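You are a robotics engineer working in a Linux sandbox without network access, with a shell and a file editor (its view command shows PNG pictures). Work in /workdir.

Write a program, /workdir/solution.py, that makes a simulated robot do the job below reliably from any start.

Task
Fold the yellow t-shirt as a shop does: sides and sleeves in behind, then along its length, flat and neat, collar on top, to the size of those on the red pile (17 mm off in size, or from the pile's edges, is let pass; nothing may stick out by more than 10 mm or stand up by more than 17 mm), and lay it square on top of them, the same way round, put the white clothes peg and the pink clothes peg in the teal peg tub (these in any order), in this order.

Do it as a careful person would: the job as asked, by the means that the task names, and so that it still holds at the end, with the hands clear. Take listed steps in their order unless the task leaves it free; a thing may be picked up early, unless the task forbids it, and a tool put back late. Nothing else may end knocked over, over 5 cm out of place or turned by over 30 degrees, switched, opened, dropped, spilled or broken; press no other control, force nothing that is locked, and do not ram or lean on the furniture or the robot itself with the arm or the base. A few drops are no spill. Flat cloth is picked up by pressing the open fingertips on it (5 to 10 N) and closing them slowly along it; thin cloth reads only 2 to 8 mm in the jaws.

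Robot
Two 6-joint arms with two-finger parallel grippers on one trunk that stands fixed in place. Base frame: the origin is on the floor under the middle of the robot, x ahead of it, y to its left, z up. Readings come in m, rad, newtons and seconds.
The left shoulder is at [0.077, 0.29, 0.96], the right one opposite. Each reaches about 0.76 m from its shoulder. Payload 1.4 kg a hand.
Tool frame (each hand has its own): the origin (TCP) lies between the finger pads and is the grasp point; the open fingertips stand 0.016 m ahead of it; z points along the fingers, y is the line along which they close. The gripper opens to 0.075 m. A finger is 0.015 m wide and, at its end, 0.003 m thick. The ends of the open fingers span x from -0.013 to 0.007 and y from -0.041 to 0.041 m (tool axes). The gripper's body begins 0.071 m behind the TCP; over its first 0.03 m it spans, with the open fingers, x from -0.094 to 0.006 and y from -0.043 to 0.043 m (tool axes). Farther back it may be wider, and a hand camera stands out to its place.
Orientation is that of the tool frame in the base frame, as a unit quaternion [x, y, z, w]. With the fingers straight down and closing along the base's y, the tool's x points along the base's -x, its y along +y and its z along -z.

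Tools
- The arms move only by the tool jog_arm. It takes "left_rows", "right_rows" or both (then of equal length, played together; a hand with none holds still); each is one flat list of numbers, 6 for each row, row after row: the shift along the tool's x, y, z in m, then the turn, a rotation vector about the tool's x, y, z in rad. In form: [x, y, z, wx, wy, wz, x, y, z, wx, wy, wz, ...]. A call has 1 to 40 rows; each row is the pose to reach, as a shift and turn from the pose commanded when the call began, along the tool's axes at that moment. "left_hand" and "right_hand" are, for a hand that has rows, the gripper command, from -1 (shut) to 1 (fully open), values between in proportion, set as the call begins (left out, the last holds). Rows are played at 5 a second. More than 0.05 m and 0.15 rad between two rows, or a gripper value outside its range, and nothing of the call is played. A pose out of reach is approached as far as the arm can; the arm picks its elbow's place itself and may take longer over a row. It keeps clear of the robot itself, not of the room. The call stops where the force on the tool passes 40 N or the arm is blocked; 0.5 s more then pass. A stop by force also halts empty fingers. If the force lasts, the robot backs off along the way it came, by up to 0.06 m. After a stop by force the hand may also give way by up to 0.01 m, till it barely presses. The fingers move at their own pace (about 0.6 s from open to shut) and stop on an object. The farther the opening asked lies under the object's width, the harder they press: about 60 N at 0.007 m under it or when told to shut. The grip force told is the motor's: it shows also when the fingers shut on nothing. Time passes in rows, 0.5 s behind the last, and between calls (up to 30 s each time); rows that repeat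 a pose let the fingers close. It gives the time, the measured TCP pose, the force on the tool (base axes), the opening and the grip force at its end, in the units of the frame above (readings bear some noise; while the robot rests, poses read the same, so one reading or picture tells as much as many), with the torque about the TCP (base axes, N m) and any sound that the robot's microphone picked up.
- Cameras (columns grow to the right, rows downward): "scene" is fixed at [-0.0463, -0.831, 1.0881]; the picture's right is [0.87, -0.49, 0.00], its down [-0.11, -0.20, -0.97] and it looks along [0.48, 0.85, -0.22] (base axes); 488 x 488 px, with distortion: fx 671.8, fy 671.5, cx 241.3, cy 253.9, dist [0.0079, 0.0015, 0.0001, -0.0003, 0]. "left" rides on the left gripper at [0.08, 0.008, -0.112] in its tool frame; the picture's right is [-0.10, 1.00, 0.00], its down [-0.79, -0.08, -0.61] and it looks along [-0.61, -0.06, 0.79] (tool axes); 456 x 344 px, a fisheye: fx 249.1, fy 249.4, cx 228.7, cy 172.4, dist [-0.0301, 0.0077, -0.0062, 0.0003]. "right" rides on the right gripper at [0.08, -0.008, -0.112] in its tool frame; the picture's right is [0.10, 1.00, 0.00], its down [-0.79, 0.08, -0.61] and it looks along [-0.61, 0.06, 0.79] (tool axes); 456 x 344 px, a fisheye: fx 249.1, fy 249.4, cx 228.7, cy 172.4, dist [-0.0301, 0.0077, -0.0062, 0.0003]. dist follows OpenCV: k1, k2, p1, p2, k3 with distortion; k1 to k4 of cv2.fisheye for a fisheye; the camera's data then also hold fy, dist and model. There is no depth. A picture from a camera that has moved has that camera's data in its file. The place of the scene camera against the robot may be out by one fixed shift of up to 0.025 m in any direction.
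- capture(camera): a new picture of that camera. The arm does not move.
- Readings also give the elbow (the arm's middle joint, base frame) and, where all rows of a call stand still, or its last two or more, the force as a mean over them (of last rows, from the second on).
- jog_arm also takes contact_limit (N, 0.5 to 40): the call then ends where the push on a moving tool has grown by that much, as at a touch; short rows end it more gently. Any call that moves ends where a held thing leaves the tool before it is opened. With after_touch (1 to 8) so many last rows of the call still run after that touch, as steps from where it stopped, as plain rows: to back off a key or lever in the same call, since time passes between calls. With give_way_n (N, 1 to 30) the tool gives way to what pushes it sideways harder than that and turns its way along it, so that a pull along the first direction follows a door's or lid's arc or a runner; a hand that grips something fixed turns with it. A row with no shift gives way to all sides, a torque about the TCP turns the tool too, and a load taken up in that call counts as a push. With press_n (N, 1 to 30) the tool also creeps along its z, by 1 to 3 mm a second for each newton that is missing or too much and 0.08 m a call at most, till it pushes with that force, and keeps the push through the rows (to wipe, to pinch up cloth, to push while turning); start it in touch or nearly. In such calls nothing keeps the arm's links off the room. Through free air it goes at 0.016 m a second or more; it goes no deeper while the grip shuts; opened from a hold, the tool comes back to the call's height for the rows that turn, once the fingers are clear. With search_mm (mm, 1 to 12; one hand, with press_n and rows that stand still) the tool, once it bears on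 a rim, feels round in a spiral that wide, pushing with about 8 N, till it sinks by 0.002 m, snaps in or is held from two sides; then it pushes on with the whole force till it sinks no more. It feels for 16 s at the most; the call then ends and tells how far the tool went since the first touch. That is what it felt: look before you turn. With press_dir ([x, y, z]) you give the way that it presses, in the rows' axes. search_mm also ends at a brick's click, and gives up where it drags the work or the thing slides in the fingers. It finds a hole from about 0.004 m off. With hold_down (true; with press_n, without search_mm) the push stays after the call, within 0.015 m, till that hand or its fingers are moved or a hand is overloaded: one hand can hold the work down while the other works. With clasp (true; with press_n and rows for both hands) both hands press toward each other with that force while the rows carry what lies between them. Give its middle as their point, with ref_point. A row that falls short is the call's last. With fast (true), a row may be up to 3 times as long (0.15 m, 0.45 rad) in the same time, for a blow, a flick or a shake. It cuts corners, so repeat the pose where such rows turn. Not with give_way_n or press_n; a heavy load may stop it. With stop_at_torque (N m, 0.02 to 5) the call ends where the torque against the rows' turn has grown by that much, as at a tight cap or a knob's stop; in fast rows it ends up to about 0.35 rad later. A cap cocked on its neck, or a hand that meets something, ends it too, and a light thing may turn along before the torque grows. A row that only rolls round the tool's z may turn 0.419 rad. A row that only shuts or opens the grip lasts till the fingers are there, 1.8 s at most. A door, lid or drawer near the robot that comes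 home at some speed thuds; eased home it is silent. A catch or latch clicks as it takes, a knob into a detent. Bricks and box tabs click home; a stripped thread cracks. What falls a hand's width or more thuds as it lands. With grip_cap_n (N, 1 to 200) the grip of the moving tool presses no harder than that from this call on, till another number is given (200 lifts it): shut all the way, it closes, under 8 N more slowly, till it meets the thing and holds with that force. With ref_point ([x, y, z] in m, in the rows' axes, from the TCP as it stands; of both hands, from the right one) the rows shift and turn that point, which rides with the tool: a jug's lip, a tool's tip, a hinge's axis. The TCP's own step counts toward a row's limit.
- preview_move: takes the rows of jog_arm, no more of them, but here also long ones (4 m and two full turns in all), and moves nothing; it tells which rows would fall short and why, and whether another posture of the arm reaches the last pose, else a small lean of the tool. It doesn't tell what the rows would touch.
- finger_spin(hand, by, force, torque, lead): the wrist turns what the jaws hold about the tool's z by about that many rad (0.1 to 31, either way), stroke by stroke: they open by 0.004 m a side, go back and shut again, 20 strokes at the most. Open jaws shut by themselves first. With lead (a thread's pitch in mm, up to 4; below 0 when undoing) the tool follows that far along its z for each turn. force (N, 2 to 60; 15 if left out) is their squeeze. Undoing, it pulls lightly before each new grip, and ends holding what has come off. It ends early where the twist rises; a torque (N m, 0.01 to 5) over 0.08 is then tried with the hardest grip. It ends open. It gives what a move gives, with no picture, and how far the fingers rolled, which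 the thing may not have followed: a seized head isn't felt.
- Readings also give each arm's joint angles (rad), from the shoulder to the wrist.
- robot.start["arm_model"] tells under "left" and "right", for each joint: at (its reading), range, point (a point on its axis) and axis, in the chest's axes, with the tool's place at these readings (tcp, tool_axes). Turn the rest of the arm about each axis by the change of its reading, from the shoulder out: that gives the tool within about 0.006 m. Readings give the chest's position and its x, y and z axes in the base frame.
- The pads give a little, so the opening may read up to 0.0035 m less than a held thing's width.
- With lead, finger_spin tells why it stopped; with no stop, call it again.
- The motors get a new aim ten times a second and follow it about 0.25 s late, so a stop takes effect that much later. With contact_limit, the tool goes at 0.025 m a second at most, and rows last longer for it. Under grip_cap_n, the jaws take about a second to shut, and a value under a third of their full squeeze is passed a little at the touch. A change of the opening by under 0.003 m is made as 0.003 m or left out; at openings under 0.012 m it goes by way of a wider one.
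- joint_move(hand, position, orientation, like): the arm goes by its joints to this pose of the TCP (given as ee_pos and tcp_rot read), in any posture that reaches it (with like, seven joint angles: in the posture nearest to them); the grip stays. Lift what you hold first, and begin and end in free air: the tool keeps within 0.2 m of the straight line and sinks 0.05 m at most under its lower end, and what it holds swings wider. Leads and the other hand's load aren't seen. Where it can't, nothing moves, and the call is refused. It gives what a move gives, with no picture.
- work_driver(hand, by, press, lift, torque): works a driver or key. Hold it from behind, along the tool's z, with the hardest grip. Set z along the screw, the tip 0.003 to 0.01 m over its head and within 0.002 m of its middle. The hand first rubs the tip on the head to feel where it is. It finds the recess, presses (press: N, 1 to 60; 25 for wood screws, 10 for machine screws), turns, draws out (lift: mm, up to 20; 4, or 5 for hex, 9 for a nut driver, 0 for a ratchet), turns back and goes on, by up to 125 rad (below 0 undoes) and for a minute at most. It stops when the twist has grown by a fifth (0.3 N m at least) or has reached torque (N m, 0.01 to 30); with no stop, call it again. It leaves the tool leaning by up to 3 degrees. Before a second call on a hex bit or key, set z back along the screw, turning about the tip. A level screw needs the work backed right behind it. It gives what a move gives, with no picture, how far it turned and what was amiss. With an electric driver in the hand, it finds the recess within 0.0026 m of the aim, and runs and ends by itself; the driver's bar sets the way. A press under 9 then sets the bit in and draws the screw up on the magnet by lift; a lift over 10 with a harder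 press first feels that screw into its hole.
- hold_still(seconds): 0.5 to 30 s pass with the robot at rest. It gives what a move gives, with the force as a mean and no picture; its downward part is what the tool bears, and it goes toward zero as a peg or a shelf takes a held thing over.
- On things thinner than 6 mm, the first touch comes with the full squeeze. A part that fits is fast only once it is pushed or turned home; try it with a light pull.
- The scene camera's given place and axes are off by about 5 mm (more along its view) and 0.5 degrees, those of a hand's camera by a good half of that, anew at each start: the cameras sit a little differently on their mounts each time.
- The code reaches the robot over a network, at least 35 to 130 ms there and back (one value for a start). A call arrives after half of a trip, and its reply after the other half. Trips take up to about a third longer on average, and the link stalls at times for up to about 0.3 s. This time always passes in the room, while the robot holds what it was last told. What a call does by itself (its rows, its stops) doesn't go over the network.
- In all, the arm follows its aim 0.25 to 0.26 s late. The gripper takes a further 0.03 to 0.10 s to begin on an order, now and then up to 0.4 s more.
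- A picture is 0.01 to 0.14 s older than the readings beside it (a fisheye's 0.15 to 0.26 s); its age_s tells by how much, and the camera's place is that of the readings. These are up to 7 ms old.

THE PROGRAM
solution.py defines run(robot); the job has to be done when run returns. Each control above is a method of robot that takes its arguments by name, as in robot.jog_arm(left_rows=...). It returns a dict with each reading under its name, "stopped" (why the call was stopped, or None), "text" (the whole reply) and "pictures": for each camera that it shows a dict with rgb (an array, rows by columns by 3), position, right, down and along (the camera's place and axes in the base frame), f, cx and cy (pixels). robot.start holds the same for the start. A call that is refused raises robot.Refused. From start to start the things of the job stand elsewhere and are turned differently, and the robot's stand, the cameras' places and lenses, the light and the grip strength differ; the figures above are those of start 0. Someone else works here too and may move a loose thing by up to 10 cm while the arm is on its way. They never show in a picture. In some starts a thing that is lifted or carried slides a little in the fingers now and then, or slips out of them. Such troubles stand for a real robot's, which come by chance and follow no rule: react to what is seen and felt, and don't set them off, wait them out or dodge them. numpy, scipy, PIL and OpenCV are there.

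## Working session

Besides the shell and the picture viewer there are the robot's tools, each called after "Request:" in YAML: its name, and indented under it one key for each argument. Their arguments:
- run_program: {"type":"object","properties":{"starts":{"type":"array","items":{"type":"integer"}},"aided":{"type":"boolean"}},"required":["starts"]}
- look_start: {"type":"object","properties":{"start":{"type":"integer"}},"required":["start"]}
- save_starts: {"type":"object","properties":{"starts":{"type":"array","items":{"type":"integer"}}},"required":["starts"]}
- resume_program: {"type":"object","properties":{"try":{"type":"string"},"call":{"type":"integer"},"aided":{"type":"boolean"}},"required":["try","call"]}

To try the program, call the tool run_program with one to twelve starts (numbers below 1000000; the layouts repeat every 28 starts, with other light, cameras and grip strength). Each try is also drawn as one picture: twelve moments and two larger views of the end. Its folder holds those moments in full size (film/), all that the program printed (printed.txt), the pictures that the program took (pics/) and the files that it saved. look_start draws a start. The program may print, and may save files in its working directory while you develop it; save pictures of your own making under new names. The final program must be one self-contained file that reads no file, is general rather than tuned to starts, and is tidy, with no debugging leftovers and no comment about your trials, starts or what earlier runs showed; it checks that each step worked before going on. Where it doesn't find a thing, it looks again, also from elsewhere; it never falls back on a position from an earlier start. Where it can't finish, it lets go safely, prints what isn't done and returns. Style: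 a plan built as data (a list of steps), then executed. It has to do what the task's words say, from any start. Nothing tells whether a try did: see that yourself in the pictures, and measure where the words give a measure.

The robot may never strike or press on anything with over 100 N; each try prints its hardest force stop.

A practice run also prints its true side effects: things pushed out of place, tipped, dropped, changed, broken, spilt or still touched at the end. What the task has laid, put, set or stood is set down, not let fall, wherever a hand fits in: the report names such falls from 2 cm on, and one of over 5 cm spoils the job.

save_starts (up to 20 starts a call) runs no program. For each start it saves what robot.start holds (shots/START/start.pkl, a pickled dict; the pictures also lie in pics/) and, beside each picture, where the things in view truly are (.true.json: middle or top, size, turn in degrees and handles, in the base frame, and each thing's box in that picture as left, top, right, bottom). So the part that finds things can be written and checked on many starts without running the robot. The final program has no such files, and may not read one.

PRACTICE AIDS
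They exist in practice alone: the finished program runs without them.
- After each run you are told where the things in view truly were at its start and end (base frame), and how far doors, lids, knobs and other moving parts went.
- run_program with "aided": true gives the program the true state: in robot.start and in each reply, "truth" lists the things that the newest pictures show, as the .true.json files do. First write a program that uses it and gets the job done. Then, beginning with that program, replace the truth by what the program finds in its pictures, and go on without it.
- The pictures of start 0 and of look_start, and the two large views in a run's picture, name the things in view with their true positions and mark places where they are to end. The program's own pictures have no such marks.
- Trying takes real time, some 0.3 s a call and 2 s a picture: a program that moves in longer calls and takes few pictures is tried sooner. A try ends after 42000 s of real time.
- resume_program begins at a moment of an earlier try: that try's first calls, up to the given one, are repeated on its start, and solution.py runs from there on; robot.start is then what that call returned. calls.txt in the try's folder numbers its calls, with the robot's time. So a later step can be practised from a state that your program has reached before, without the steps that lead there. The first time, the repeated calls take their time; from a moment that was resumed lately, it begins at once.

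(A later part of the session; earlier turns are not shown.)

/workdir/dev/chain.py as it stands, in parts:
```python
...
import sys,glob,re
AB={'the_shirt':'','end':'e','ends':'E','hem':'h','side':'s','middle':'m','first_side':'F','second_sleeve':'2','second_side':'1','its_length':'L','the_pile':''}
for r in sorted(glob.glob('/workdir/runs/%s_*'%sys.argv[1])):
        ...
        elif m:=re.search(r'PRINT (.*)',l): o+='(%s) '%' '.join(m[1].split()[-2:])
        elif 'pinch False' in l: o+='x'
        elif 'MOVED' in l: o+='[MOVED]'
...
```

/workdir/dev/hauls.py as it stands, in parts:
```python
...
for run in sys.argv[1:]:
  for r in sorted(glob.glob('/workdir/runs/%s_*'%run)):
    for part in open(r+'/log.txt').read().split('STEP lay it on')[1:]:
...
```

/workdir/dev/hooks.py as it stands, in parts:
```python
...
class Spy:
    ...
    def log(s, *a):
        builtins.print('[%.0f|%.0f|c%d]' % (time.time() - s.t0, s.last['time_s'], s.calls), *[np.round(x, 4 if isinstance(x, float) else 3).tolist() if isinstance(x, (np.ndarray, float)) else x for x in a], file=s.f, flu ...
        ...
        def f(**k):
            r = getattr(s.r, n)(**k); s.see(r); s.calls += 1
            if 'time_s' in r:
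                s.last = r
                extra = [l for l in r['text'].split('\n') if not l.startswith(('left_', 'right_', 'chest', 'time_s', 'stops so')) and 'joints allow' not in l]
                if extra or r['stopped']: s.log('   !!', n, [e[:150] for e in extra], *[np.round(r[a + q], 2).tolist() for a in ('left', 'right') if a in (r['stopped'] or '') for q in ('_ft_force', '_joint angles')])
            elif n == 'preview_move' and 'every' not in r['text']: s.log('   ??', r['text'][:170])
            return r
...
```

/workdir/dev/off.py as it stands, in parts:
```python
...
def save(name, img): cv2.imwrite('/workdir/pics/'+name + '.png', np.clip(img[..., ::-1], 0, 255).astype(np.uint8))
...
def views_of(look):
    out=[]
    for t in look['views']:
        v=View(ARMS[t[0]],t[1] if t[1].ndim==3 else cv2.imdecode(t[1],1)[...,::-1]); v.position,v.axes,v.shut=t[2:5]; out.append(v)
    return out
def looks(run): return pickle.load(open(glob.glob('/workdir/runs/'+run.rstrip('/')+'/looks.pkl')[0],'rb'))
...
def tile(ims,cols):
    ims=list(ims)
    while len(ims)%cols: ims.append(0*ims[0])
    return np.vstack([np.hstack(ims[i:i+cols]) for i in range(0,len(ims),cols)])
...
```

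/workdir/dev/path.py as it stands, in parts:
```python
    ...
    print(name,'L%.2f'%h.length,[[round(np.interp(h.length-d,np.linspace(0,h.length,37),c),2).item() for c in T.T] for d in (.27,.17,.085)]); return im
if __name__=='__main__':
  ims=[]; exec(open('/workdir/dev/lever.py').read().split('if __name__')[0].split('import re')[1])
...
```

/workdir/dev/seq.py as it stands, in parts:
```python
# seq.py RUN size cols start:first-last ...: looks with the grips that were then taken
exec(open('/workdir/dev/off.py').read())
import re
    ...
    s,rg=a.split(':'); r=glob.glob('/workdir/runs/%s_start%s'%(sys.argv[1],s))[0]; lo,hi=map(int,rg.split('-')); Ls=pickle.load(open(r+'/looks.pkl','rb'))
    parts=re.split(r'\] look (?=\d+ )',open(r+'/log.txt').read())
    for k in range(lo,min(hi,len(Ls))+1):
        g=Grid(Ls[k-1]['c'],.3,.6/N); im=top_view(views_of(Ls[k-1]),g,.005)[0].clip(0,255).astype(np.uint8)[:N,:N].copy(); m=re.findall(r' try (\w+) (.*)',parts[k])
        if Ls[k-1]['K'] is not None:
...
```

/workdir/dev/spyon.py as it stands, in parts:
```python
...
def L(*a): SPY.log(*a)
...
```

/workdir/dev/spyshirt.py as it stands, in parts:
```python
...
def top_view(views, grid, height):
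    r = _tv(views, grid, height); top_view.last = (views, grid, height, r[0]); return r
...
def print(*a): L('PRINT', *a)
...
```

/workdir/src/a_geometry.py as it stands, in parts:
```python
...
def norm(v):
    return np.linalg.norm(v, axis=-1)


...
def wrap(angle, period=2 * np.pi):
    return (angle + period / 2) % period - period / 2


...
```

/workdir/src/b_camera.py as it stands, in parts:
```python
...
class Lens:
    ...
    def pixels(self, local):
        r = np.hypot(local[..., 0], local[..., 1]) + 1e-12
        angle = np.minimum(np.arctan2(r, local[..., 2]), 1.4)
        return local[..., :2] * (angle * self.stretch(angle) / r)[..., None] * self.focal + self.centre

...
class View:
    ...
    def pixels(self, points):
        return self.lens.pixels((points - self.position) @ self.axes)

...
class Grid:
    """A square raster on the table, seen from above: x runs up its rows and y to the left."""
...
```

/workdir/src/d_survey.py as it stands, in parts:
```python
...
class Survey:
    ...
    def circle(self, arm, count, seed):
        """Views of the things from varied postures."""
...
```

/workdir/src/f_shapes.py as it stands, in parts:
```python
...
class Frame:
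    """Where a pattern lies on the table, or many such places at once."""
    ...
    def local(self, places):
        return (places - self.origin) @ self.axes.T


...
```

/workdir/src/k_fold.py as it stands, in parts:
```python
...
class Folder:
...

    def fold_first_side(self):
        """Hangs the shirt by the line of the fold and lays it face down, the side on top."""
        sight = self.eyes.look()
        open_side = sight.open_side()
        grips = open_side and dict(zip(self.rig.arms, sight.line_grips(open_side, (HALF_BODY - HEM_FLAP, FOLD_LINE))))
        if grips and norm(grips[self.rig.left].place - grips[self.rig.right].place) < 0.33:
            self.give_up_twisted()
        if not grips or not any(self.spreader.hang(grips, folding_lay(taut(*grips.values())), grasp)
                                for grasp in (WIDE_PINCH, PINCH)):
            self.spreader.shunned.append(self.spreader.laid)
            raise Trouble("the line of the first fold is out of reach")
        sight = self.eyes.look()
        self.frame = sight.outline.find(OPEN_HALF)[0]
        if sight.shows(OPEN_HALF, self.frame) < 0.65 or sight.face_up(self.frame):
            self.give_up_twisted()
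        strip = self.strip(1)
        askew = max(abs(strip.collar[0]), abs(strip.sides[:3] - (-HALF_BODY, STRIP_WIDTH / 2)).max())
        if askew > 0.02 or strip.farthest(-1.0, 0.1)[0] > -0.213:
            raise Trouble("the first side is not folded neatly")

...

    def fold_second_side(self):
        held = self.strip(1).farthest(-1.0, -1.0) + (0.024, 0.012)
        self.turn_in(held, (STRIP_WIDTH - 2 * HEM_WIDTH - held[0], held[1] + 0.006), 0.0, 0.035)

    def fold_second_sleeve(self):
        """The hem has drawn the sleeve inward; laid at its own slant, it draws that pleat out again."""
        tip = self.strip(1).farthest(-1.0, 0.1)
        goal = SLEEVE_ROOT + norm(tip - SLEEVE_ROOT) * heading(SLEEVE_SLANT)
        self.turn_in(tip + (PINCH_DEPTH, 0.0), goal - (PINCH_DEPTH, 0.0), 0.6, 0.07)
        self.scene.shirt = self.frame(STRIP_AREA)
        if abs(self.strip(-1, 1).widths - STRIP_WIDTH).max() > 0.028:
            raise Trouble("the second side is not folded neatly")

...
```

View /workdir/pics/tmp.png

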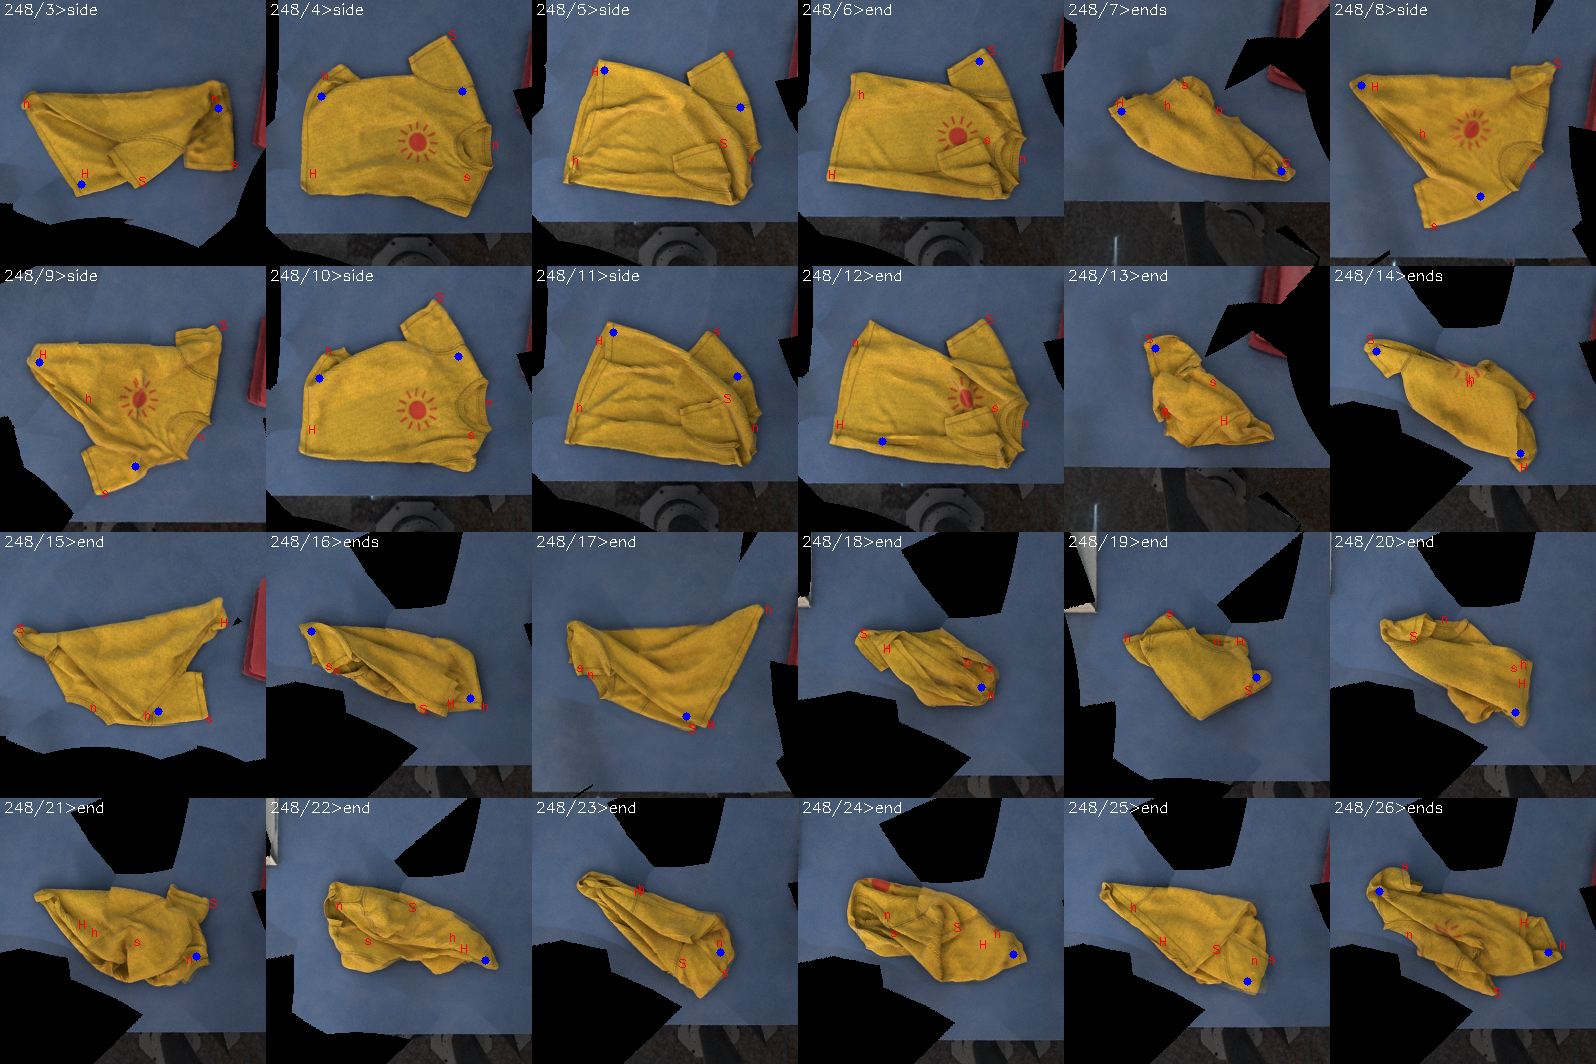

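```bash
cd /workdir && cat dev/off.py | head -70; cat dev/after.py; cat dev/spyshirt.py
```

```text
# offline access to the sources and to saved looks
import glob,pickle,os,sys
exec(''.join(open(f).read() for f in sorted(glob.glob('/workdir/src/[a-y]_*.py'))))
def save(name, img): cv2.imwrite('/workdir/pics/'+name + '.png', np.clip(img[..., ::-1], 0, 255).astype(np.uint8))
_S=pickle.load(open('/workdir/shots/0/start.pkl','rb'))
ARMS={s:Arm(s,_S) for s in ('left','right')}
def views_of(look):
    out=[]
    for t in look['views']:
        v=View(ARMS[t[0]],t[1] if t[1].ndim==3 else cv2.imdecode(t[1],1)[...,::-1]); v.position,v.axes,v.shut=t[2:5]; out.append(v)
    return out
def looks(run): return pickle.load(open(glob.glob('/workdir/runs/'+run.rstrip('/')+'/looks.pkl')[0],'rb'))
def survey_of(n):
    D=pickle.load(open('/workdir/dev/sv/%d.pkl'%n,'rb'))
    for s,e in zip(('left','right'),D['errors']): ARMS[s]=Arm(s,D['start']); ARMS[s].error=e
    return D
def tile(ims,cols):
    ims=list(ims)
    while len(ims)%cols: ims.append(0*ims[0])
    return np.vstack([np.hstack(ims[i:i+cols]) for i in range(0,len(ims),cols)])
class _Robot: start=_S
_RIG=[]
def scene_of(n):
    if not _RIG: _RIG.append(Rig(_Robot))
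    sc=Scene(_RIG[0]); D = pickle.load(open('/workdir/dev/scene/%d.pkl' % n, 'rb')); sc.rig.left.error, sc.rig.right.error = D['errors']; sc.survey.table, sc.survey.places, sc.shirt = D['table'], D['places'], disc(D['heap'], .17)
    sc.pile = Frame(*D['pile']); sc.things = {k: Block(**b) for k, b in D['things'].items()}
    for a in sc.rig.arms: a.aim=a.rest_joints()
    return sc
def draw_scene(sc,g):
    P=g.all_places(); im=np.zeros(P.shape[:2]+(3,),np.uint8); im[sc.survey.margin(P)>0]=(60,80,110)
    for k,b in list(sc.things.items())+[('t',TRUNK[0])]: im[b.gap(P)<0]={'pile':(190,50,50),'tub':(0,150,130)}.get(k,(130,130,130))
    for a in sc.rig.arms: cv2.circle(im,tuple(g.pixels(a.base).astype(int)),int(.65/g.cell),(0,160,0))
    return im
def sight_at(look,h=None):
    g=Grid(look['c'],.4,.0015); im,seen=top_view(views_of(look),g,look['h'] if h is None else h); c=Colours(im); s=Sight(Outline(ndimage.binary_opening(c.shirt&seen,iterations=2),g),c,seen); s.im=im; s.g=g; return s
# after.py size cols note max RUNS: looks with this note, marked with what was done next
import sys,glob,re,cv2,numpy as np
sz,cols=int(sys.argv[1]),int(sys.argv[2]); ims=[]
for r in sorted(sum((glob.glob('/workdir/runs/%s*'%x) for x in sys.argv[5:]),[])):
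    N=re.findall(r'\] look (\d+) (\S+)',open(r+'/log.txt').read())
    for (n,a),(_,b) in zip(N,N[1:]+[(0,'')]):
        if re.fullmatch(sys.argv[3],a):
            im=cv2.resize(cv2.imread(r+'/look%02d.png'%int(n)),(sz,sz),interpolation=cv2.INTER_AREA); cv2.putText(im,'>'+b,(3,sz-5),0,.5,(255,255,255),1); ims.append(im)
print(len(ims)); ims=ims[:int(sys.argv[4])]
while len(ims)%cols: ims.append(0*ims[0])
cv2.imwrite('/workdir/pics/tmp.png',np.vstack([np.hstack(ims[i:i+cols]) for i in range(0,len(ims),cols)]))
STORE = []; WALL = 2000; LAST = [None]
def keys(sc):
    T = SPY.truth
    if 'yellow t-shirt' not in T: return None
    if 'folded red t-shirt' not in T: return None
    if 'shift' not in vars(SPY):
        SPY.turn = np.mean([a.error[0] for a in sc.rig.arms]); SPY.shift = sc.pile.origin - rot_z(SPY.turn)[:2, :2] @ np.array(T['folded red t-shirt']['centre'][:2])
    t = T['yellow t-shirt']; return np.array(t['own_corners'] + [t['neck'], t['centre']]) @ rot_z(SPY.turn).T + np.r_[SPY.shift, -TABLE]
_tv = top_view
def top_view(views, grid, height):
    r = _tv(views, grid, height); top_view.last = (views, grid, height, r[0]); return r
NOTE = ['']
def _look(eyes, sight, *a):
    if LAST[0] is top_view.last[0][0].rgb: return
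    LAST[0] = top_view.last[0][0].rgb
    if time.time() - SPY.t0 > WALL and NOTE[0] in ('end', 'ends', 'middle', 'side', 'hem'): raise KeyboardInterrupt
    views, g, h, img = top_view.last; K = keys(eyes.scene); img = img.copy(); o = sight.outline
    STORE.append(dict(views=pack(views), K=K, c=o.centre, h=h, note=NOTE[0], truth=dict(SPY.truth))); pickle.dump(STORE, open('looks.pkl', 'wb')); n = len(STORE)
    text = '%d/%d %s' % (START, n, NOTE[0])
    if K is not None:
        for i, k in enumerate(K[:5]):
            u = tuple(g.pixels(k).astype(int)); cv2.circle(img, u, 2, (255, 0, 0), -1); cv2.putText(img, 'hHsSn'[i], u, 0, .6, (255, 0, 0), 1)
        text += ' h%.0f' % (1000 * (SPY.truth['yellow t-shirt']['top_z'] - TABLE))
    mid = g.pixels((o.points.min(0) + o.points.max(0)) / 2); half = 190 if np.ptp(o.points, axis=0).max() > .33 else 120
    img = cv2.resize(cv2.getRectSubPix(img.clip(0, 255).astype(np.uint8), (2 * half, 2 * half), tuple(mid.tolist())), (380, 380), interpolation=cv2.INTER_CUBIC)
    cv2.putText(img, text, (5, 20), 0, .7, (255, 255, 255), 2); save('look%02d' % n, img); L('look', n, NOTE[0], round(o.area, 3), o.centre, text.split()[-1])
    if NOTE[0] in ('its_length', 'the_pile'):
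        for cam in ('scene',) * (round(h, 3) in (.015, .057)): save('side%02d' % n, np.array(SPY.capture(camera=cam)['pictures'][cam]['rgb']))
        y, r = (SPY.truth.get(t) for t in ('yellow t-shirt', 'folded red t-shirt'))
        if y and r:
            f = Frame(r['centre'][:2], np.radians(r['yaw'])); f = Frame(f.origin, eyes.scene.pile.turn + wrap(f.turn - eyes.scene.pile.turn, np.pi))
            L('  truth', (f.local(np.array(y['corners'] + [y['neck'], y['centre']])[:, :2]) * 1000).round().astype(int).tolist())
watch(Eyes, 'look', _look)
watch(Sight, 'pose', lambda s, f: L('  pose', f.origin, round(f.turn % 6.283, 2), 'up' * bool(s.face_up(f)), [round(s.shows(p, f), 2).item() for p in (COLLAR, FLANKS[1], FLANKS[-1], BODY)]))
_moves = Spreader.moves
def _m(s, *a):
    for m in _moves(s, *a): NOTE[0] = m[0]; L(' try', m[0], *[g.place for g in m[1].values()]); yield m
Spreader.moves = _m
watch(Lay, 'ways', lambda s, r, g, f, *a: L('  lay', f.origin, round(float(f.turn), 2)))
watch(Strip, '__init__', lambda s, r, *a: L('  strip', (s.sides.T * 1000).round().astype(int).tolist(), s.length, 'collar', s.collar, 'hem', s.farthest(-1, -1), 'tip', s.farthest(-1, .1), s.frame.origin, s.frame.turn))
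watch(Packet, '__init__', lambda s, r, *a: L('  packet', s.size, s.frame.origin, s.frame.turn))
def MM(v): return (np.array(v) * 1000).round().astype(int).tolist()
watch(Packet, "__init__", lambda s, r, *a: L("  bulge", MM(s.bulge)))
_flaws = Inspector.flaws; NEVER = False
def flaws(s, p):
    P = s.scene.pile; rim = P.local(p.outline.points); F = list(_flaws(s, p)); y = SPY.truth.get('yellow t-shirt')
    L('  RESULT', MM(p.size), MM(p.bounds), MM(P.local(p.frame.origin)), round(wrap(p.frame.turn - P.turn), 3), 'rclf', MM(np.r_[rim.max(0), -rim.min(0)] - np.tile(FOLDED / 2, 2)), 'b', MM(p.bulge), 'h', MM(F[-1][1] * STANDING_UP + FLAT_PACKET), y and MM(y['top_z'] - TABLE - .042), 'share %.2f' % max(f[1] for f in F))
    return F + [('DEV', 9)] * (NEVER and time.time() - SPY.t0 < WALL - 1200)
Inspector.flaws = flaws
watch(Eyes, 'sight', lambda s, r, *a: setattr(Eyes, 'last', r))
def _tail(s, r, a, tail, w):
    if Eyes.last: _look(s.eyes, Eyes.last)
    c = tail.local(Eyes.last.outline.grid.all_places()[Eyes.last.outline.mask > 0]); m = c[np.argsort(-c[:, 0])[:int(TAIL_AREA / .0015**2)]].mean(0)
    L(r is not None, '  seen', MM(m - (w.behind, 0)), 'area %.3f' % (len(c) * .0015**2), 'cam', MM(tail.local(top_view.last[0][0].position[:2])), 'hand', MM(s.scene.pile.local(tail.origin)))
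watch(Stacker, 'tail_place', _tail)
def _haul(h, r, short=0, *a):
    P = h.scene.pile; L('  haul', h.arm.side[0], round(h.entry - ALONG, 2), 'cost %.1f' % h.cost, 'from', MM(P.local(h.places[0])), round(wrap(h.turns[0] - P.turn), 2), 'tw', (h.pointings - h.turns - h.entry)[[0, 12, 28]].round(2), 'expect', MM([h.length]), round(wrap(h.turn_at(short) - P.turn), 3), 'end', MM(P.local(h.places[-1])), round(wrap(h.turns[-1] - P.turn), 3))
    w = r[h.arm]; STORE[-1]['haul'] = dict(places=P.local(w.places[:, :2]), point=w.closing - P.turn, turn=h.turns[0] - P.turn, entry=h.entry, pile=(P.origin, P.turn))
watch(Haul, 'ways', _haul)
_so = Hands.shake_off
def shake_off(s, a): L('  !! CLING', mm([a])); _so(s, a); L('  free')
Hands.shake_off = shake_off
_run, _plan = run, make_plan
def print(*a): L('PRINT', *a)
def make_plan(rig):
    plan = _plan(rig)
    for st in plan:
        def act(*a, st=st, f=st.action):
            L('STEP', st.name); NOTE[0] = '_'.join(st.name.split()[-2:]); f(*a)
            if f.__name__ in ('explore', 'clear_away'): keep_scene(getattr(f.__self__, 'scene', f.__self__))
        st.action = act
    return plan
def run(robot):
    global SPY
    SPY = Spy(robot)
    try: _run(SPY)
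    except KeyboardInterrupt: L('PRINT wall')
    except Exception: L('CRASH', traceback.format_exc()[-900:]); builtins.print('CRASH')
```

```bash
cd /workdir && cat > dev/states.py <<'P'
# states.py size cols regex skip max RUNS: looks whose story so far ends in regex, with the grips then taken and the story after
exec(open('/workdir/dev/off.py').read())
import re
AB={'the_shirt':'0','end':'e','ends':'E','hem':'h','side':'s','middle':'m','first_side':'F','second_sleeve':'2','second_side':'1','its_length':'L','the_pile':'P'}
def stories(runs,A=False):
    for r in sorted(sum((glob.glob('/workdir/runs/%s_*'%x) for x in runs),[])):
        s=int(r.split('start')[1])
        if A is not None and (s%28 in (2,5,15,18))!=A: continue
        parts=re.split(r'\] look (?=\d+ )',open(r+'/log.txt').read())[1:]
        story=''.join(('x' if k and 'pinch False' in parts[k-1] else AB.get(p.split()[1],'?')) for k,p in enumerate(parts))
        yield r,s,parts,story
def pic(L,N,part,text):
    g=Grid(L['c'],.3,.6/N); im=top_view(views_of(L),g,.005)[0].clip(0,255).astype(np.uint8)[:N,:N].copy(); m=re.findall(r' try (\w+) (.*)',part)
    if L['K'] is not None:
        for i,p in enumerate(L['K'][:5]): cv2.putText(im,'hHsSn'[i],tuple(g.pixels(p).astype(int)),0,.4,(255,0,0),1)
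    for p in re.findall(r'\[.*?\]',m[-1][1] if m else ''): cv2.circle(im,tuple(g.pixels(np.array(eval(p))).astype(int)),3,(0,0,255),-1)
    cv2.putText(im,text,(3,14),0,.45,(255,255,255),1); pic.g=g; return cv2.resize(im,(N,N))
def later(parts,story,k): return ''.join((story[j] if j>k else '')+('T' if 'twisted' in parts[j] else 'N' if 'neatly' in parts[j] else '') for j in range(k,min(k+5,len(story))))
if __name__=='__main__':
    ims=[]; N=int(sys.argv[1]); n=0
    for r,s,parts,story in stories(sys.argv[6:],bool(os.environ.get('A'))):
        Ls=None
        for k in range(len(parts)):
            if re.search(sys.argv[3]+'$',story[:k+1]):
                n+=1
                if int(sys.argv[4])<n<=int(sys.argv[5]):
                    Ls=Ls or pickle.load(open(r+'/looks.pkl','rb')); ims.append(pic(Ls[k],N,parts[k],'%d/%d %s>%s'%(s,k+1,story[max(k-2,0):k+1],later(parts,story,k))))
    print(n); save('tmp',tile(ims,int(sys.argv[2])))
P
python3 dev/states.py 200 8 'Ex?s' 0 40 050 052 054 055
```

```text
30
```

View /workdir/pics/tmp.png

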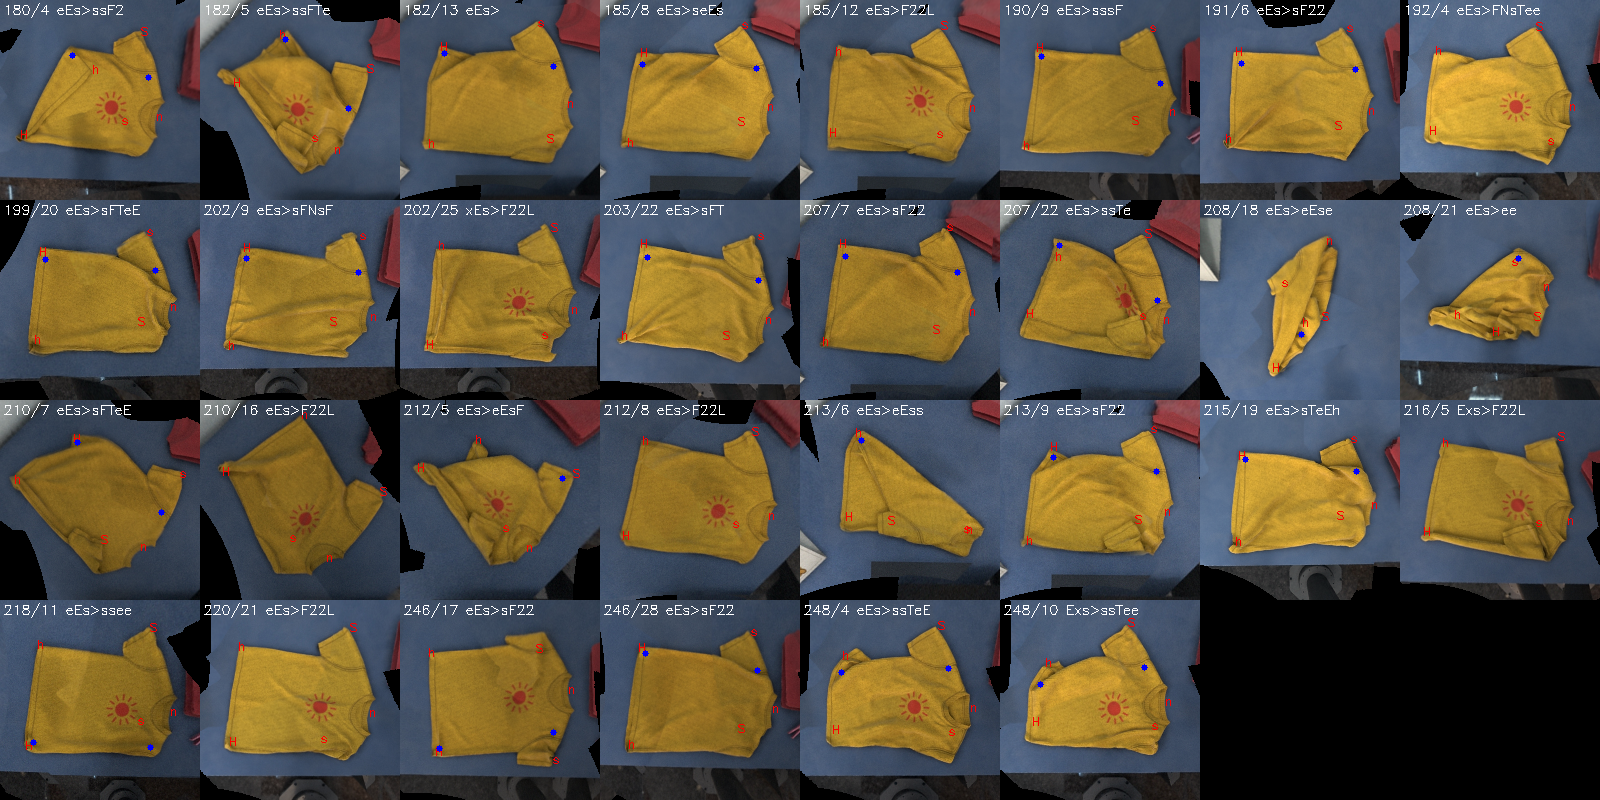

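```bash
cd /workdir && cat > dev/twist.py <<'P'
exec(open('/workdir/dev/states.py').read().split("if __name__")[0])
ims=[]
for r,s,parts,story in stories(sys.argv[2:]):
    Ls=None
    for k in range(len(parts)):
        if sys.argv[1] in parts[k]:
            Ls=Ls or pickle.load(open(r+'/looks.pkl','rb'))
            for j in (k-2,k-1,k): ims.append(pic(Ls[j],200,parts[j],'%d/%d %s'%(s,j+1,story[max(j-2,0):j+1])))
save('tmp',tile(ims,9))
P
python3 dev/twist.py twisted 050 052 054 055
```

```text
(no output)
```

View /workdir/pics/tmp.png

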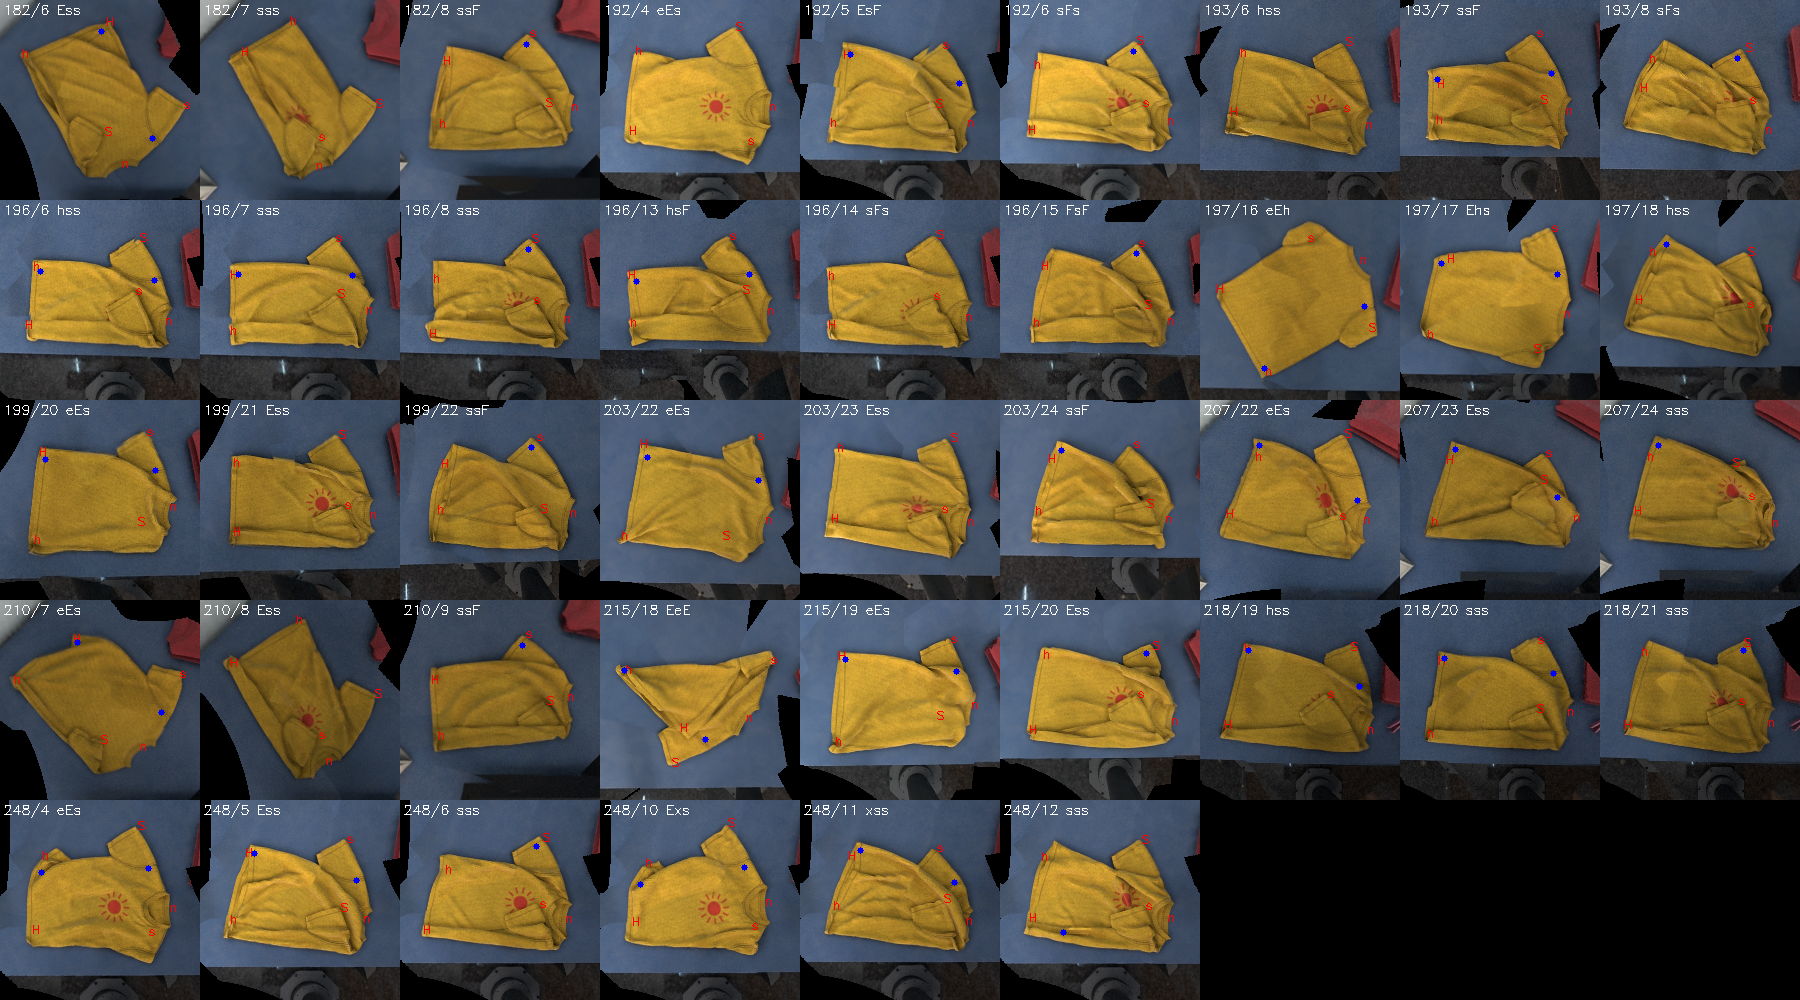

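```bash
cd /workdir; cat dev/pleat.py; for o in old/src0*; do echo $o $(grep -A3 "^def taut" $o/j_spread.py | grep return) $(grep -c "0.35" $o/j_spread.py); done; grep -n "span" old/src050/j_spread.py | head -20
```

```text
exec(open('/workdir/dev/off.py').read())
import re
for r in sorted(sum((glob.glob('/workdir/runs/%s_*'%x) for x in sys.argv[1:]),[])):
    t=open(r+'/log.txt').read(); LK=None; parts=t.split('] look ')[1:]
    for n,part in enumerate(parts,1):
        if part.split()[1]=='first_side' and 'follow' in parts[n-2]:
            try: LK=LK or looks(os.path.basename(r))
            except Exception: break
            A,B=sight_at(LK[n-2]),sight_at(LK[n-1]); o=A.open_side()
            if not o: continue
            g=list(A.line_grips(o,(HALF_BODY-HEM_FLAP,FOLD_LINE))); ob=B.open_side(); f=B.outline.find(OPEN_HALF)[0]
            print(r.split('start')[1]+'/%d'%n,'d %.0f'%(1000*norm(g[0].place-g[1].place)),'before %.2f'%wrap(o[0].turn-o[1].turn),'after','%.2f'%wrap(ob[0].turn-ob[1].turn) if ob else None,'%.2f'%B.shows(OPEN_HALF,f),*[x.replace('.0','').replace(' ','') for x in re.findall(r'(?:pinch|follow) True (.*)',parts[n-2])],re.findall(r'lay (.*)',parts[n-2])[-1])
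old/src045 1
old/src046 1
old/src047 1
old/src048 return max(norm(shoulder.place - hem.place), 0.35) + 0.02 2
old/src049 return max(norm(shoulder.place - hem.place), 0.35) + 0.02 2
old/src050 return max(norm(shoulder.place - hem.place), 0.35) + 0.02 2
old/src051 return max(norm(shoulder.place - hem.place), 0.35) + 0.02 2
old/src052 return max(norm(shoulder.place - hem.place), 0.35) + 0.02 2
old/src053 return max(norm(shoulder.place - hem.place), 0.35) + 0.02 2
old/src054 return max(norm(shoulder.place - hem.place), 0.35) + 0.02 2
old/src055 return max(norm(shoulder.place - hem.place), 0.35) + 0.02 2
86:def diagonal_lay(span):
87:    cloth = [(0.0, 0.0), (-0.13, 0.02), (-0.22, 0.07), (-0.28, 0.15), (-0.3, 0.25), (-0.295, 0.38), (0.0, span)]
88:    return Lay({"right": (0.02, 0.0), "left": (0.02, span)}, cloth, 0.035,
89:               [("right", (-0.28, 0.23), 0.0, 0.7), ("right", (-0.14, 0.03), 1.0, 0.7), ("left", (0.0, span), 0.0, 2.0),
93:def hem_lay(span):
95:    return Lay({"right": (0.02, span / 2), "left": (0.02, -span / 2)}, cloth, 0.012,
108:def folding_lay(span):
109:    return side_lay((0.112, span + 0.016), (0.102, 0.016), 0.095,
186:        span = norm(ends[0].place - ends[1].place)
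187:        if last == "end" and span > 0.37:
188:            yield "ends", {right: ends[0], left: ends[1]}, diagonal_lay(span + 0.02)
```

```bash
cd /workdir && cat > dev/flips.py <<'P'
# flips.py RUNS: free hem corner and free sleeve in the lay's frame after each side or fold lay
exec(open('/workdir/dev/states.py').read().split("if __name__")[0])
R=[]
for r,s,parts,story in stories(sys.argv[1:],None):
    c='/workdir/dev/K_%s.pkl'%os.path.basename(r)
    if not os.path.exists(c): pickle.dump([l['K'] for l in pickle.load(open(r+'/looks.pkl','rb'))],open(c,'wb'))
    K=pickle.load(open(c,'rb'))
    for k in range(1,len(parts)):
        if story[k] in 'sF' and 'follow True' in parts[k-1] and K[k] is not None:
            m=re.findall(r'lay (\[.*\]) (\S+)',parts[k-1])[-1]; f=Frame(eval(m[0]),float(m[1])); P=f.local(K[k][:,:2])
            i=P[:2,0].argmin(); j=2+P[2:4,0].argmin(); B=K[k-1][:,:2]
            R.append((s,k+1,story[k-1:k+1],*(1000*np.r_[norm(B[1-i]-B[5-j]),norm(P[i]-P[j]),P[i],P[j],P[4],P[1-i]]).round().astype(int).tolist(),round(wrap(f.turn-np.pi),2),later(parts,story,k),' '.join(re.findall(r'VAR (.*)',parts[k-1])[-1:])))
for t in ('hs','Es','ss','sF'):
  for v in sorted({r[-1] for r in R}):
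    X=np.array([r[3:13] for r in R if r[2]==t and r[-1]==v and r[0]%28 not in (2,5,15,18)])
    if len(X): print(t,v,len(X),'before,after,hem xy,sleeve xy,neck xy,held hem xy'); print(np.percentile(X,(10,50,90),axis=0).round().astype(int))
if os.environ.get('V'):
    for r in sorted(R,key=lambda r:(r[2],r[4])):
        if r[2] in os.environ['V']: print(*r)
P
V=ss,sF python3 dev/flips.py 050 052 054 055
```

```text
hs  30 before,after,hem xy,sleeve xy,neck xy,held hem xy
[[ 301  326 -193    9 -279  325  -36  420   99    8]
 [ 313  342 -172   18 -274  342  -28  431  108   13]
 [ 344  348 -141   35 -267  354  -19  437  116   25]]
Es  28 before,after,hem xy,sleeve xy,neck xy,held hem xy
[[ 273  267 -191    9 -274  270  -41  401   80    9]
 [ 326  328 -166   30 -261  335  -25  427  106   19]
 [ 351  344  -78   77 -188  369   -7  440  125   37]]
ss  52 before,after,hem xy,sleeve xy,neck xy,held hem xy
[[ 285  300 -165   -4 -254  317  -11  414   65    2]
 [ 336  338 -126   18 -205  340   34  425   86   11]
 [ 347  351  -90   45 -170  368   62  435  112   19]]
sF  45 before,after,hem xy,sleeve xy,neck xy,held hem xy
[[ 329  307 -150   -4 -239  303   -1  405   35    1]
 [ 345  339 -128    7 -221  336   14  416   47    9]
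 [ 351  350  -97   29 -204  347   35  424   62   20]]
203 24 sF 344 262 -145 47 -198 304 27 402 9 11 -0.02 T 
182 8 sF 357 277 -158 51 -227 319 1 427 29 31 0.06 TeEeE 
199 22 sF 330 300 -137 35 -226 321 1 426 -1 26 -0.02 TeEeE 
196 15 sF 347 301 -128 38 -203 330 30 417 43 17 -0.02 TeEhs 
192 5 sF 313 302 -170 49 -205 350 27 424 35 14 -0.02 NsTeeE 
210 9 sF 324 315 -100 -1 -221 290 -23 403 71 9 0.06 TeEeE 
215 6 sF 347 321 -111 -10 -225 289 3 407 45 0 -0.02 22LP 
196 13 sF 349 328 -86 -7 -210 297 13 413 58 3 -0.02 NsFTeE 
190 13 sF 337 330 -89 -4 -211 303 23 407 71 13 -0.1 22LP 
185 13 sF 328 331 -83 11 -219 313 6 413 59 15 0.06 22LP 
191 8 sF 346 332 -139 14 -220 336 13 419 47 11 -0.02 22LP 
188 13 sF 336 333 -111 9 -200 330 41 407 64 20 -0.1 N 
202 26 sF 343 334 -110 -4 -205 317 14 416 43 15 -0.02 22LP 
246 30 sF 332 334 -105 -6 -225 306 -1 414 61 14 -0.1 22LP 
193 7 sF 320 335 -46 16 -228 296 -4 408 62 22 -0.1 NsTeEh 
201 22 sF 347 335 -99 -7 -202 311 -33 408 45 4 -0.1 TeEx 
253 7 sF 300 336 -98 2 -209 320 21 401 52 23 -0.1 22LP 
220 10 sF 341 337 -119 11 -195 340 34 419 56 9 -0.02 22LP 
220 22 sF 340 337 -134 15 -200 345 38 416 63 7 -0.02 22LP 
229 19 sF 347 337 -160 -6 -230 324 -34 417 52 10 -0.1 22ex 
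202 11 sF 350 338 -147 9 -229 337 2 423 25 12 -0.02 NsF22 
207 9 sF 340 338 -149 19 -231 347 17 428 48 11 0.06 22LP 
188 11 sF 345 339 -141 19 -205 352 35 413 41 4 -0.1 NsFN 
212 9 sF 331 339 -155 8 -239 336 6 415 47 12 -0.02 22LP 
246 7 sF 345 339 -133 9 -228 335 12 419 49 4 -0.1 22LP 
180 7 sF 339 341 -134 -3 -218 327 16 416 51 5 -0.1 22Lx 
198 11 sF 332 341 -148 -1 -252 324 -10 415 53 8 -0.1 22LP 
240 7 sF 344 341 -143 14 -213 347 34 418 36 2 -0.02 22LP 
210 17 sF 334 342 -106 -7 -241 307 -8 403 57 7 0.06 22LP 
240 24 sF 354 342 -150 21 -221 355 23 419 45 6 -0.02 22Le 
193 14 sF 338 343 -140 11 -230 341 6 421 51 13 -0.1 22L 
199 7 sF 350 343 -147 1 -241 332 -1 422 37 9 -0.02 22LP 
208 7 sF 348 343 -125 1 -219 331 16 417 49 3 -0.1 22LP 
226 14 sF 344 344 -95 1 -250 307 -20 401 52 5 -0.1 22LP 
177 9 sF 352 345 -134 7 -229 339 10 420 42 7 -0.1 22LP 
219 15 sF 337 345 -125 0 -234 328 5 418 41 4 -0.02 22LP 
253 28 sF 348 345 -124 4 -205 339 28 410 48 1 -0.1 22L 
189 7 sF 346 346 -119 7 -217 338 21 419 60 9 -0.1 22LP 
215 25 sF 350 346 -114 4 -205 338 35 403 60 0 -0.02 22LP 
200 7 sF 351 347 -156 8 -227 348 20 421 47 -1 -0.1 22LP 
202 13 sF 351 347 -131 9 -238 340 -3 424 58 16 -0.02 22LP 
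282 25 sF 328 347 -135 -9 -236 322 1 416 52 3 -0.1 22LP 
216 6 sF 350 348 -118 3 -207 339 32 409 59 12 -0.1 22LP 
176 7 sF 344 349 -125 5 -227 339 16 420 44 4 -0.1 22LP 
196 20 sF 346 349 -97 -3 -224 322 13 415 44 4 -0.02 22L0 
197 7 sF 355 350 -134 2 -218 342 24 415 35 5 -0.1 22Le 
203 7 sF 349 351 -133 -2 -241 331 1 413 41 -1 -0.02 22LP 
217 7 sF 331 351 -117 7 -211 345 35 420 45 10 -0.1 22LP 
246 19 sF 346 353 -128 -1 -223 340 9 414 49 19 -0.1 22Le 
213 11 sF 351 355 -128 0 -242 336 2 416 41 5 0.06 22LP 
207 24 ss 300 259 -113 35 -123 294 45 429 51 12 -0.1 Te 
248 11 ss 277 268 -113 46 -163 309 46 417 43 19 -0.1 sTeeE 
180 5 ss 186 278 -108 37 -202 298 32 377 140 125 -0.18 sF22 
184 13 ss 321 279 -127 45 -205 313 33 417 45 34 -0.18  
197 18 ss 327 299 -116 32 -169 326 45 421 35 19 -0.18 TeeeE 
207 23 ss 280 300 -106 30 -158 325 28 426 82 5 -0.1 sTe 
253 6 ss 323 300 -125 42 -188 336 34 415 102 8 -0.18 F22L 
218 20 ss 322 306 -104 25 -197 317 9 425 118 13 -0.1 sTe 
248 12 ss 268 307 -110 24 -192 320 34 423 76 7 -0.1 TeeEe 
239 15 ss 323 308 -224 46 -248 353 -8 422 93 17 -0.42 ssxTe 
218 21 ss 306 311 -125 34 -183 339 50 434 99 5 -0.1 Te 
248 5 ss 300 311 -134 40 -207 342 27 413 71 16 -0.1 sTeEx 
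248 6 ss 311 311 -72 48 -199 332 36 425 114 1 -0.1 TeExs 
239 17 ss 355 314 -206 32 -250 343 -15 431 105 13 -0.42 xTeeE 
193 6 ss 347 320 -111 11 -201 318 35 422 71 14 -0.18 FNsTeE 
190 11 ss 347 322 -140 6 -181 325 -12 426 113 19 -0.1 sF22 
196 8 ss 337 322 -55 25 -183 320 55 420 110 16 -0.02 TeEhs 
218 19 ss 345 322 -144 46 -180 366 63 439 91 11 -0.1 ssTe 
210 8 ss 336 324 -124 12 -223 320 1 425 109 28 -1.06 FTeEe 
239 16 ss 359 326 -201 16 -249 339 -18 423 113 15 -0.42 sxTee 
185 9 ss 318 330 -137 53 -117 382 107 389 42 11 -0.1 eEsF 
199 21 ss 329 330 -116 9 -205 326 31 424 92 14 -0.02 FTeEe 
215 20 ss 341 332 -127 38 -163 368 63 428 99 2 -0.02 TeEhs 
246 29 ss 341 332 -130 28 -177 356 66 431 106 11 -0.02 F22L 
196 6 ss 340 333 -92 28 -184 348 64 427 84 8 -0.02 ssTeE 
211 20 ss 304 334 -64 -29 -229 262 -28 397 86 13 -0.98 xTxeE 
190 12 ss 322 337 -76 9 -190 326 41 428 82 12 -0.1 F22L 
196 7 ss 333 337 -71 4 -190 319 25 413 96 6 -0.02 sTeEh 
219 14 ss 342 337 -152 18 -208 351 41 426 83 11 -0.1 F22L 
193 13 ss 347 338 -103 -6 -194 320 40 423 65 9 -0.18 F22L 
180 6 ss 278 339 -130 -11 -212 318 33 408 100 1 -0.18 F22L 
207 8 ss 329 340 -117 7 -193 338 45 431 73 11 -0.1 F22L 
182 6 ss 283 343 -178 57 -259 390 -11 452 90 18 -1.06 sFTeE 
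176 6 ss 329 344 -101 -4 -186 329 54 417 67 6 -0.18 F22L 
203 23 ss 353 344 -135 -5 -228 326 13 420 78 17 -0.18 FT 
226 13 ss 345 344 -197 36 -236 378 8 444 67 12 -0.98 F22L 
240 6 ss 342 344 -158 22 -222 360 29 432 91 12 -0.18 F22L 
246 6 ss 337 345 -143 25 -195 366 48 430 96 14 -0.1 F22L 
189 6 ss 335 346 -91 -14 -214 310 22 420 74 21 -0.18 F22L 
191 7 ss 342 346 -128 10 -207 346 42 421 78 3 -0.1 F22L 
218 12 ss 348 346 -177 17 -266 352 -22 436 114 11 -0.1 seeE 
246 18 ss 353 346 -179 33 -257 371 -7 436 109 9 -0.02 F22L 
190 10 ss 346 347 -151 42 -190 387 63 444 93 2 -0.1 ssF2 
208 6 ss 326 348 -130 7 -215 344 33 423 72 4 -0.18 F22L 
218 7 ss 329 348 -166 11 -266 345 -19 433 112 15 -0.1 eeEs 
253 27 ss 342 348 -136 12 -216 350 33 420 101 -3 -0.18 F22L 
203 6 ss 341 349 -121 4 -216 340 36 420 69 7 -0.18 F22L 
218 6 ss 334 349 -192 8 -278 346 -28 430 110 11 -0.1 seeE 
218 13 ss 349 349 -159 13 -261 346 -19 430 105 5 -0.1 eeEh 
199 6 ss 341 350 -132 16 -213 357 40 425 71 3 -0.02 F22L 
202 10 ss 354 350 -87 1 -214 328 23 430 79 13 -0.02 FNsF2 
200 6 ss 345 351 -125 9 -216 348 31 424 67 6 -0.1 F22L 
213 10 ss 310 351 -177 27 -228 375 21 435 88 11 -0.1 F22L 
177 8 ss 340 352 -126 19 -205 362 50 427 68 5 -0.1 F22L 
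240 23 ss 342 354 -137 11 -229 352 19 423 99 9 -0.18 F22L 
197 6 ss 343 355 -110 -1 -210 340 36 414 76 -7 -0.18 F22L 
182 7 ss 343 357 -90 -5 -221 327 21 423 80 18 -1.14 FTeEe 
```

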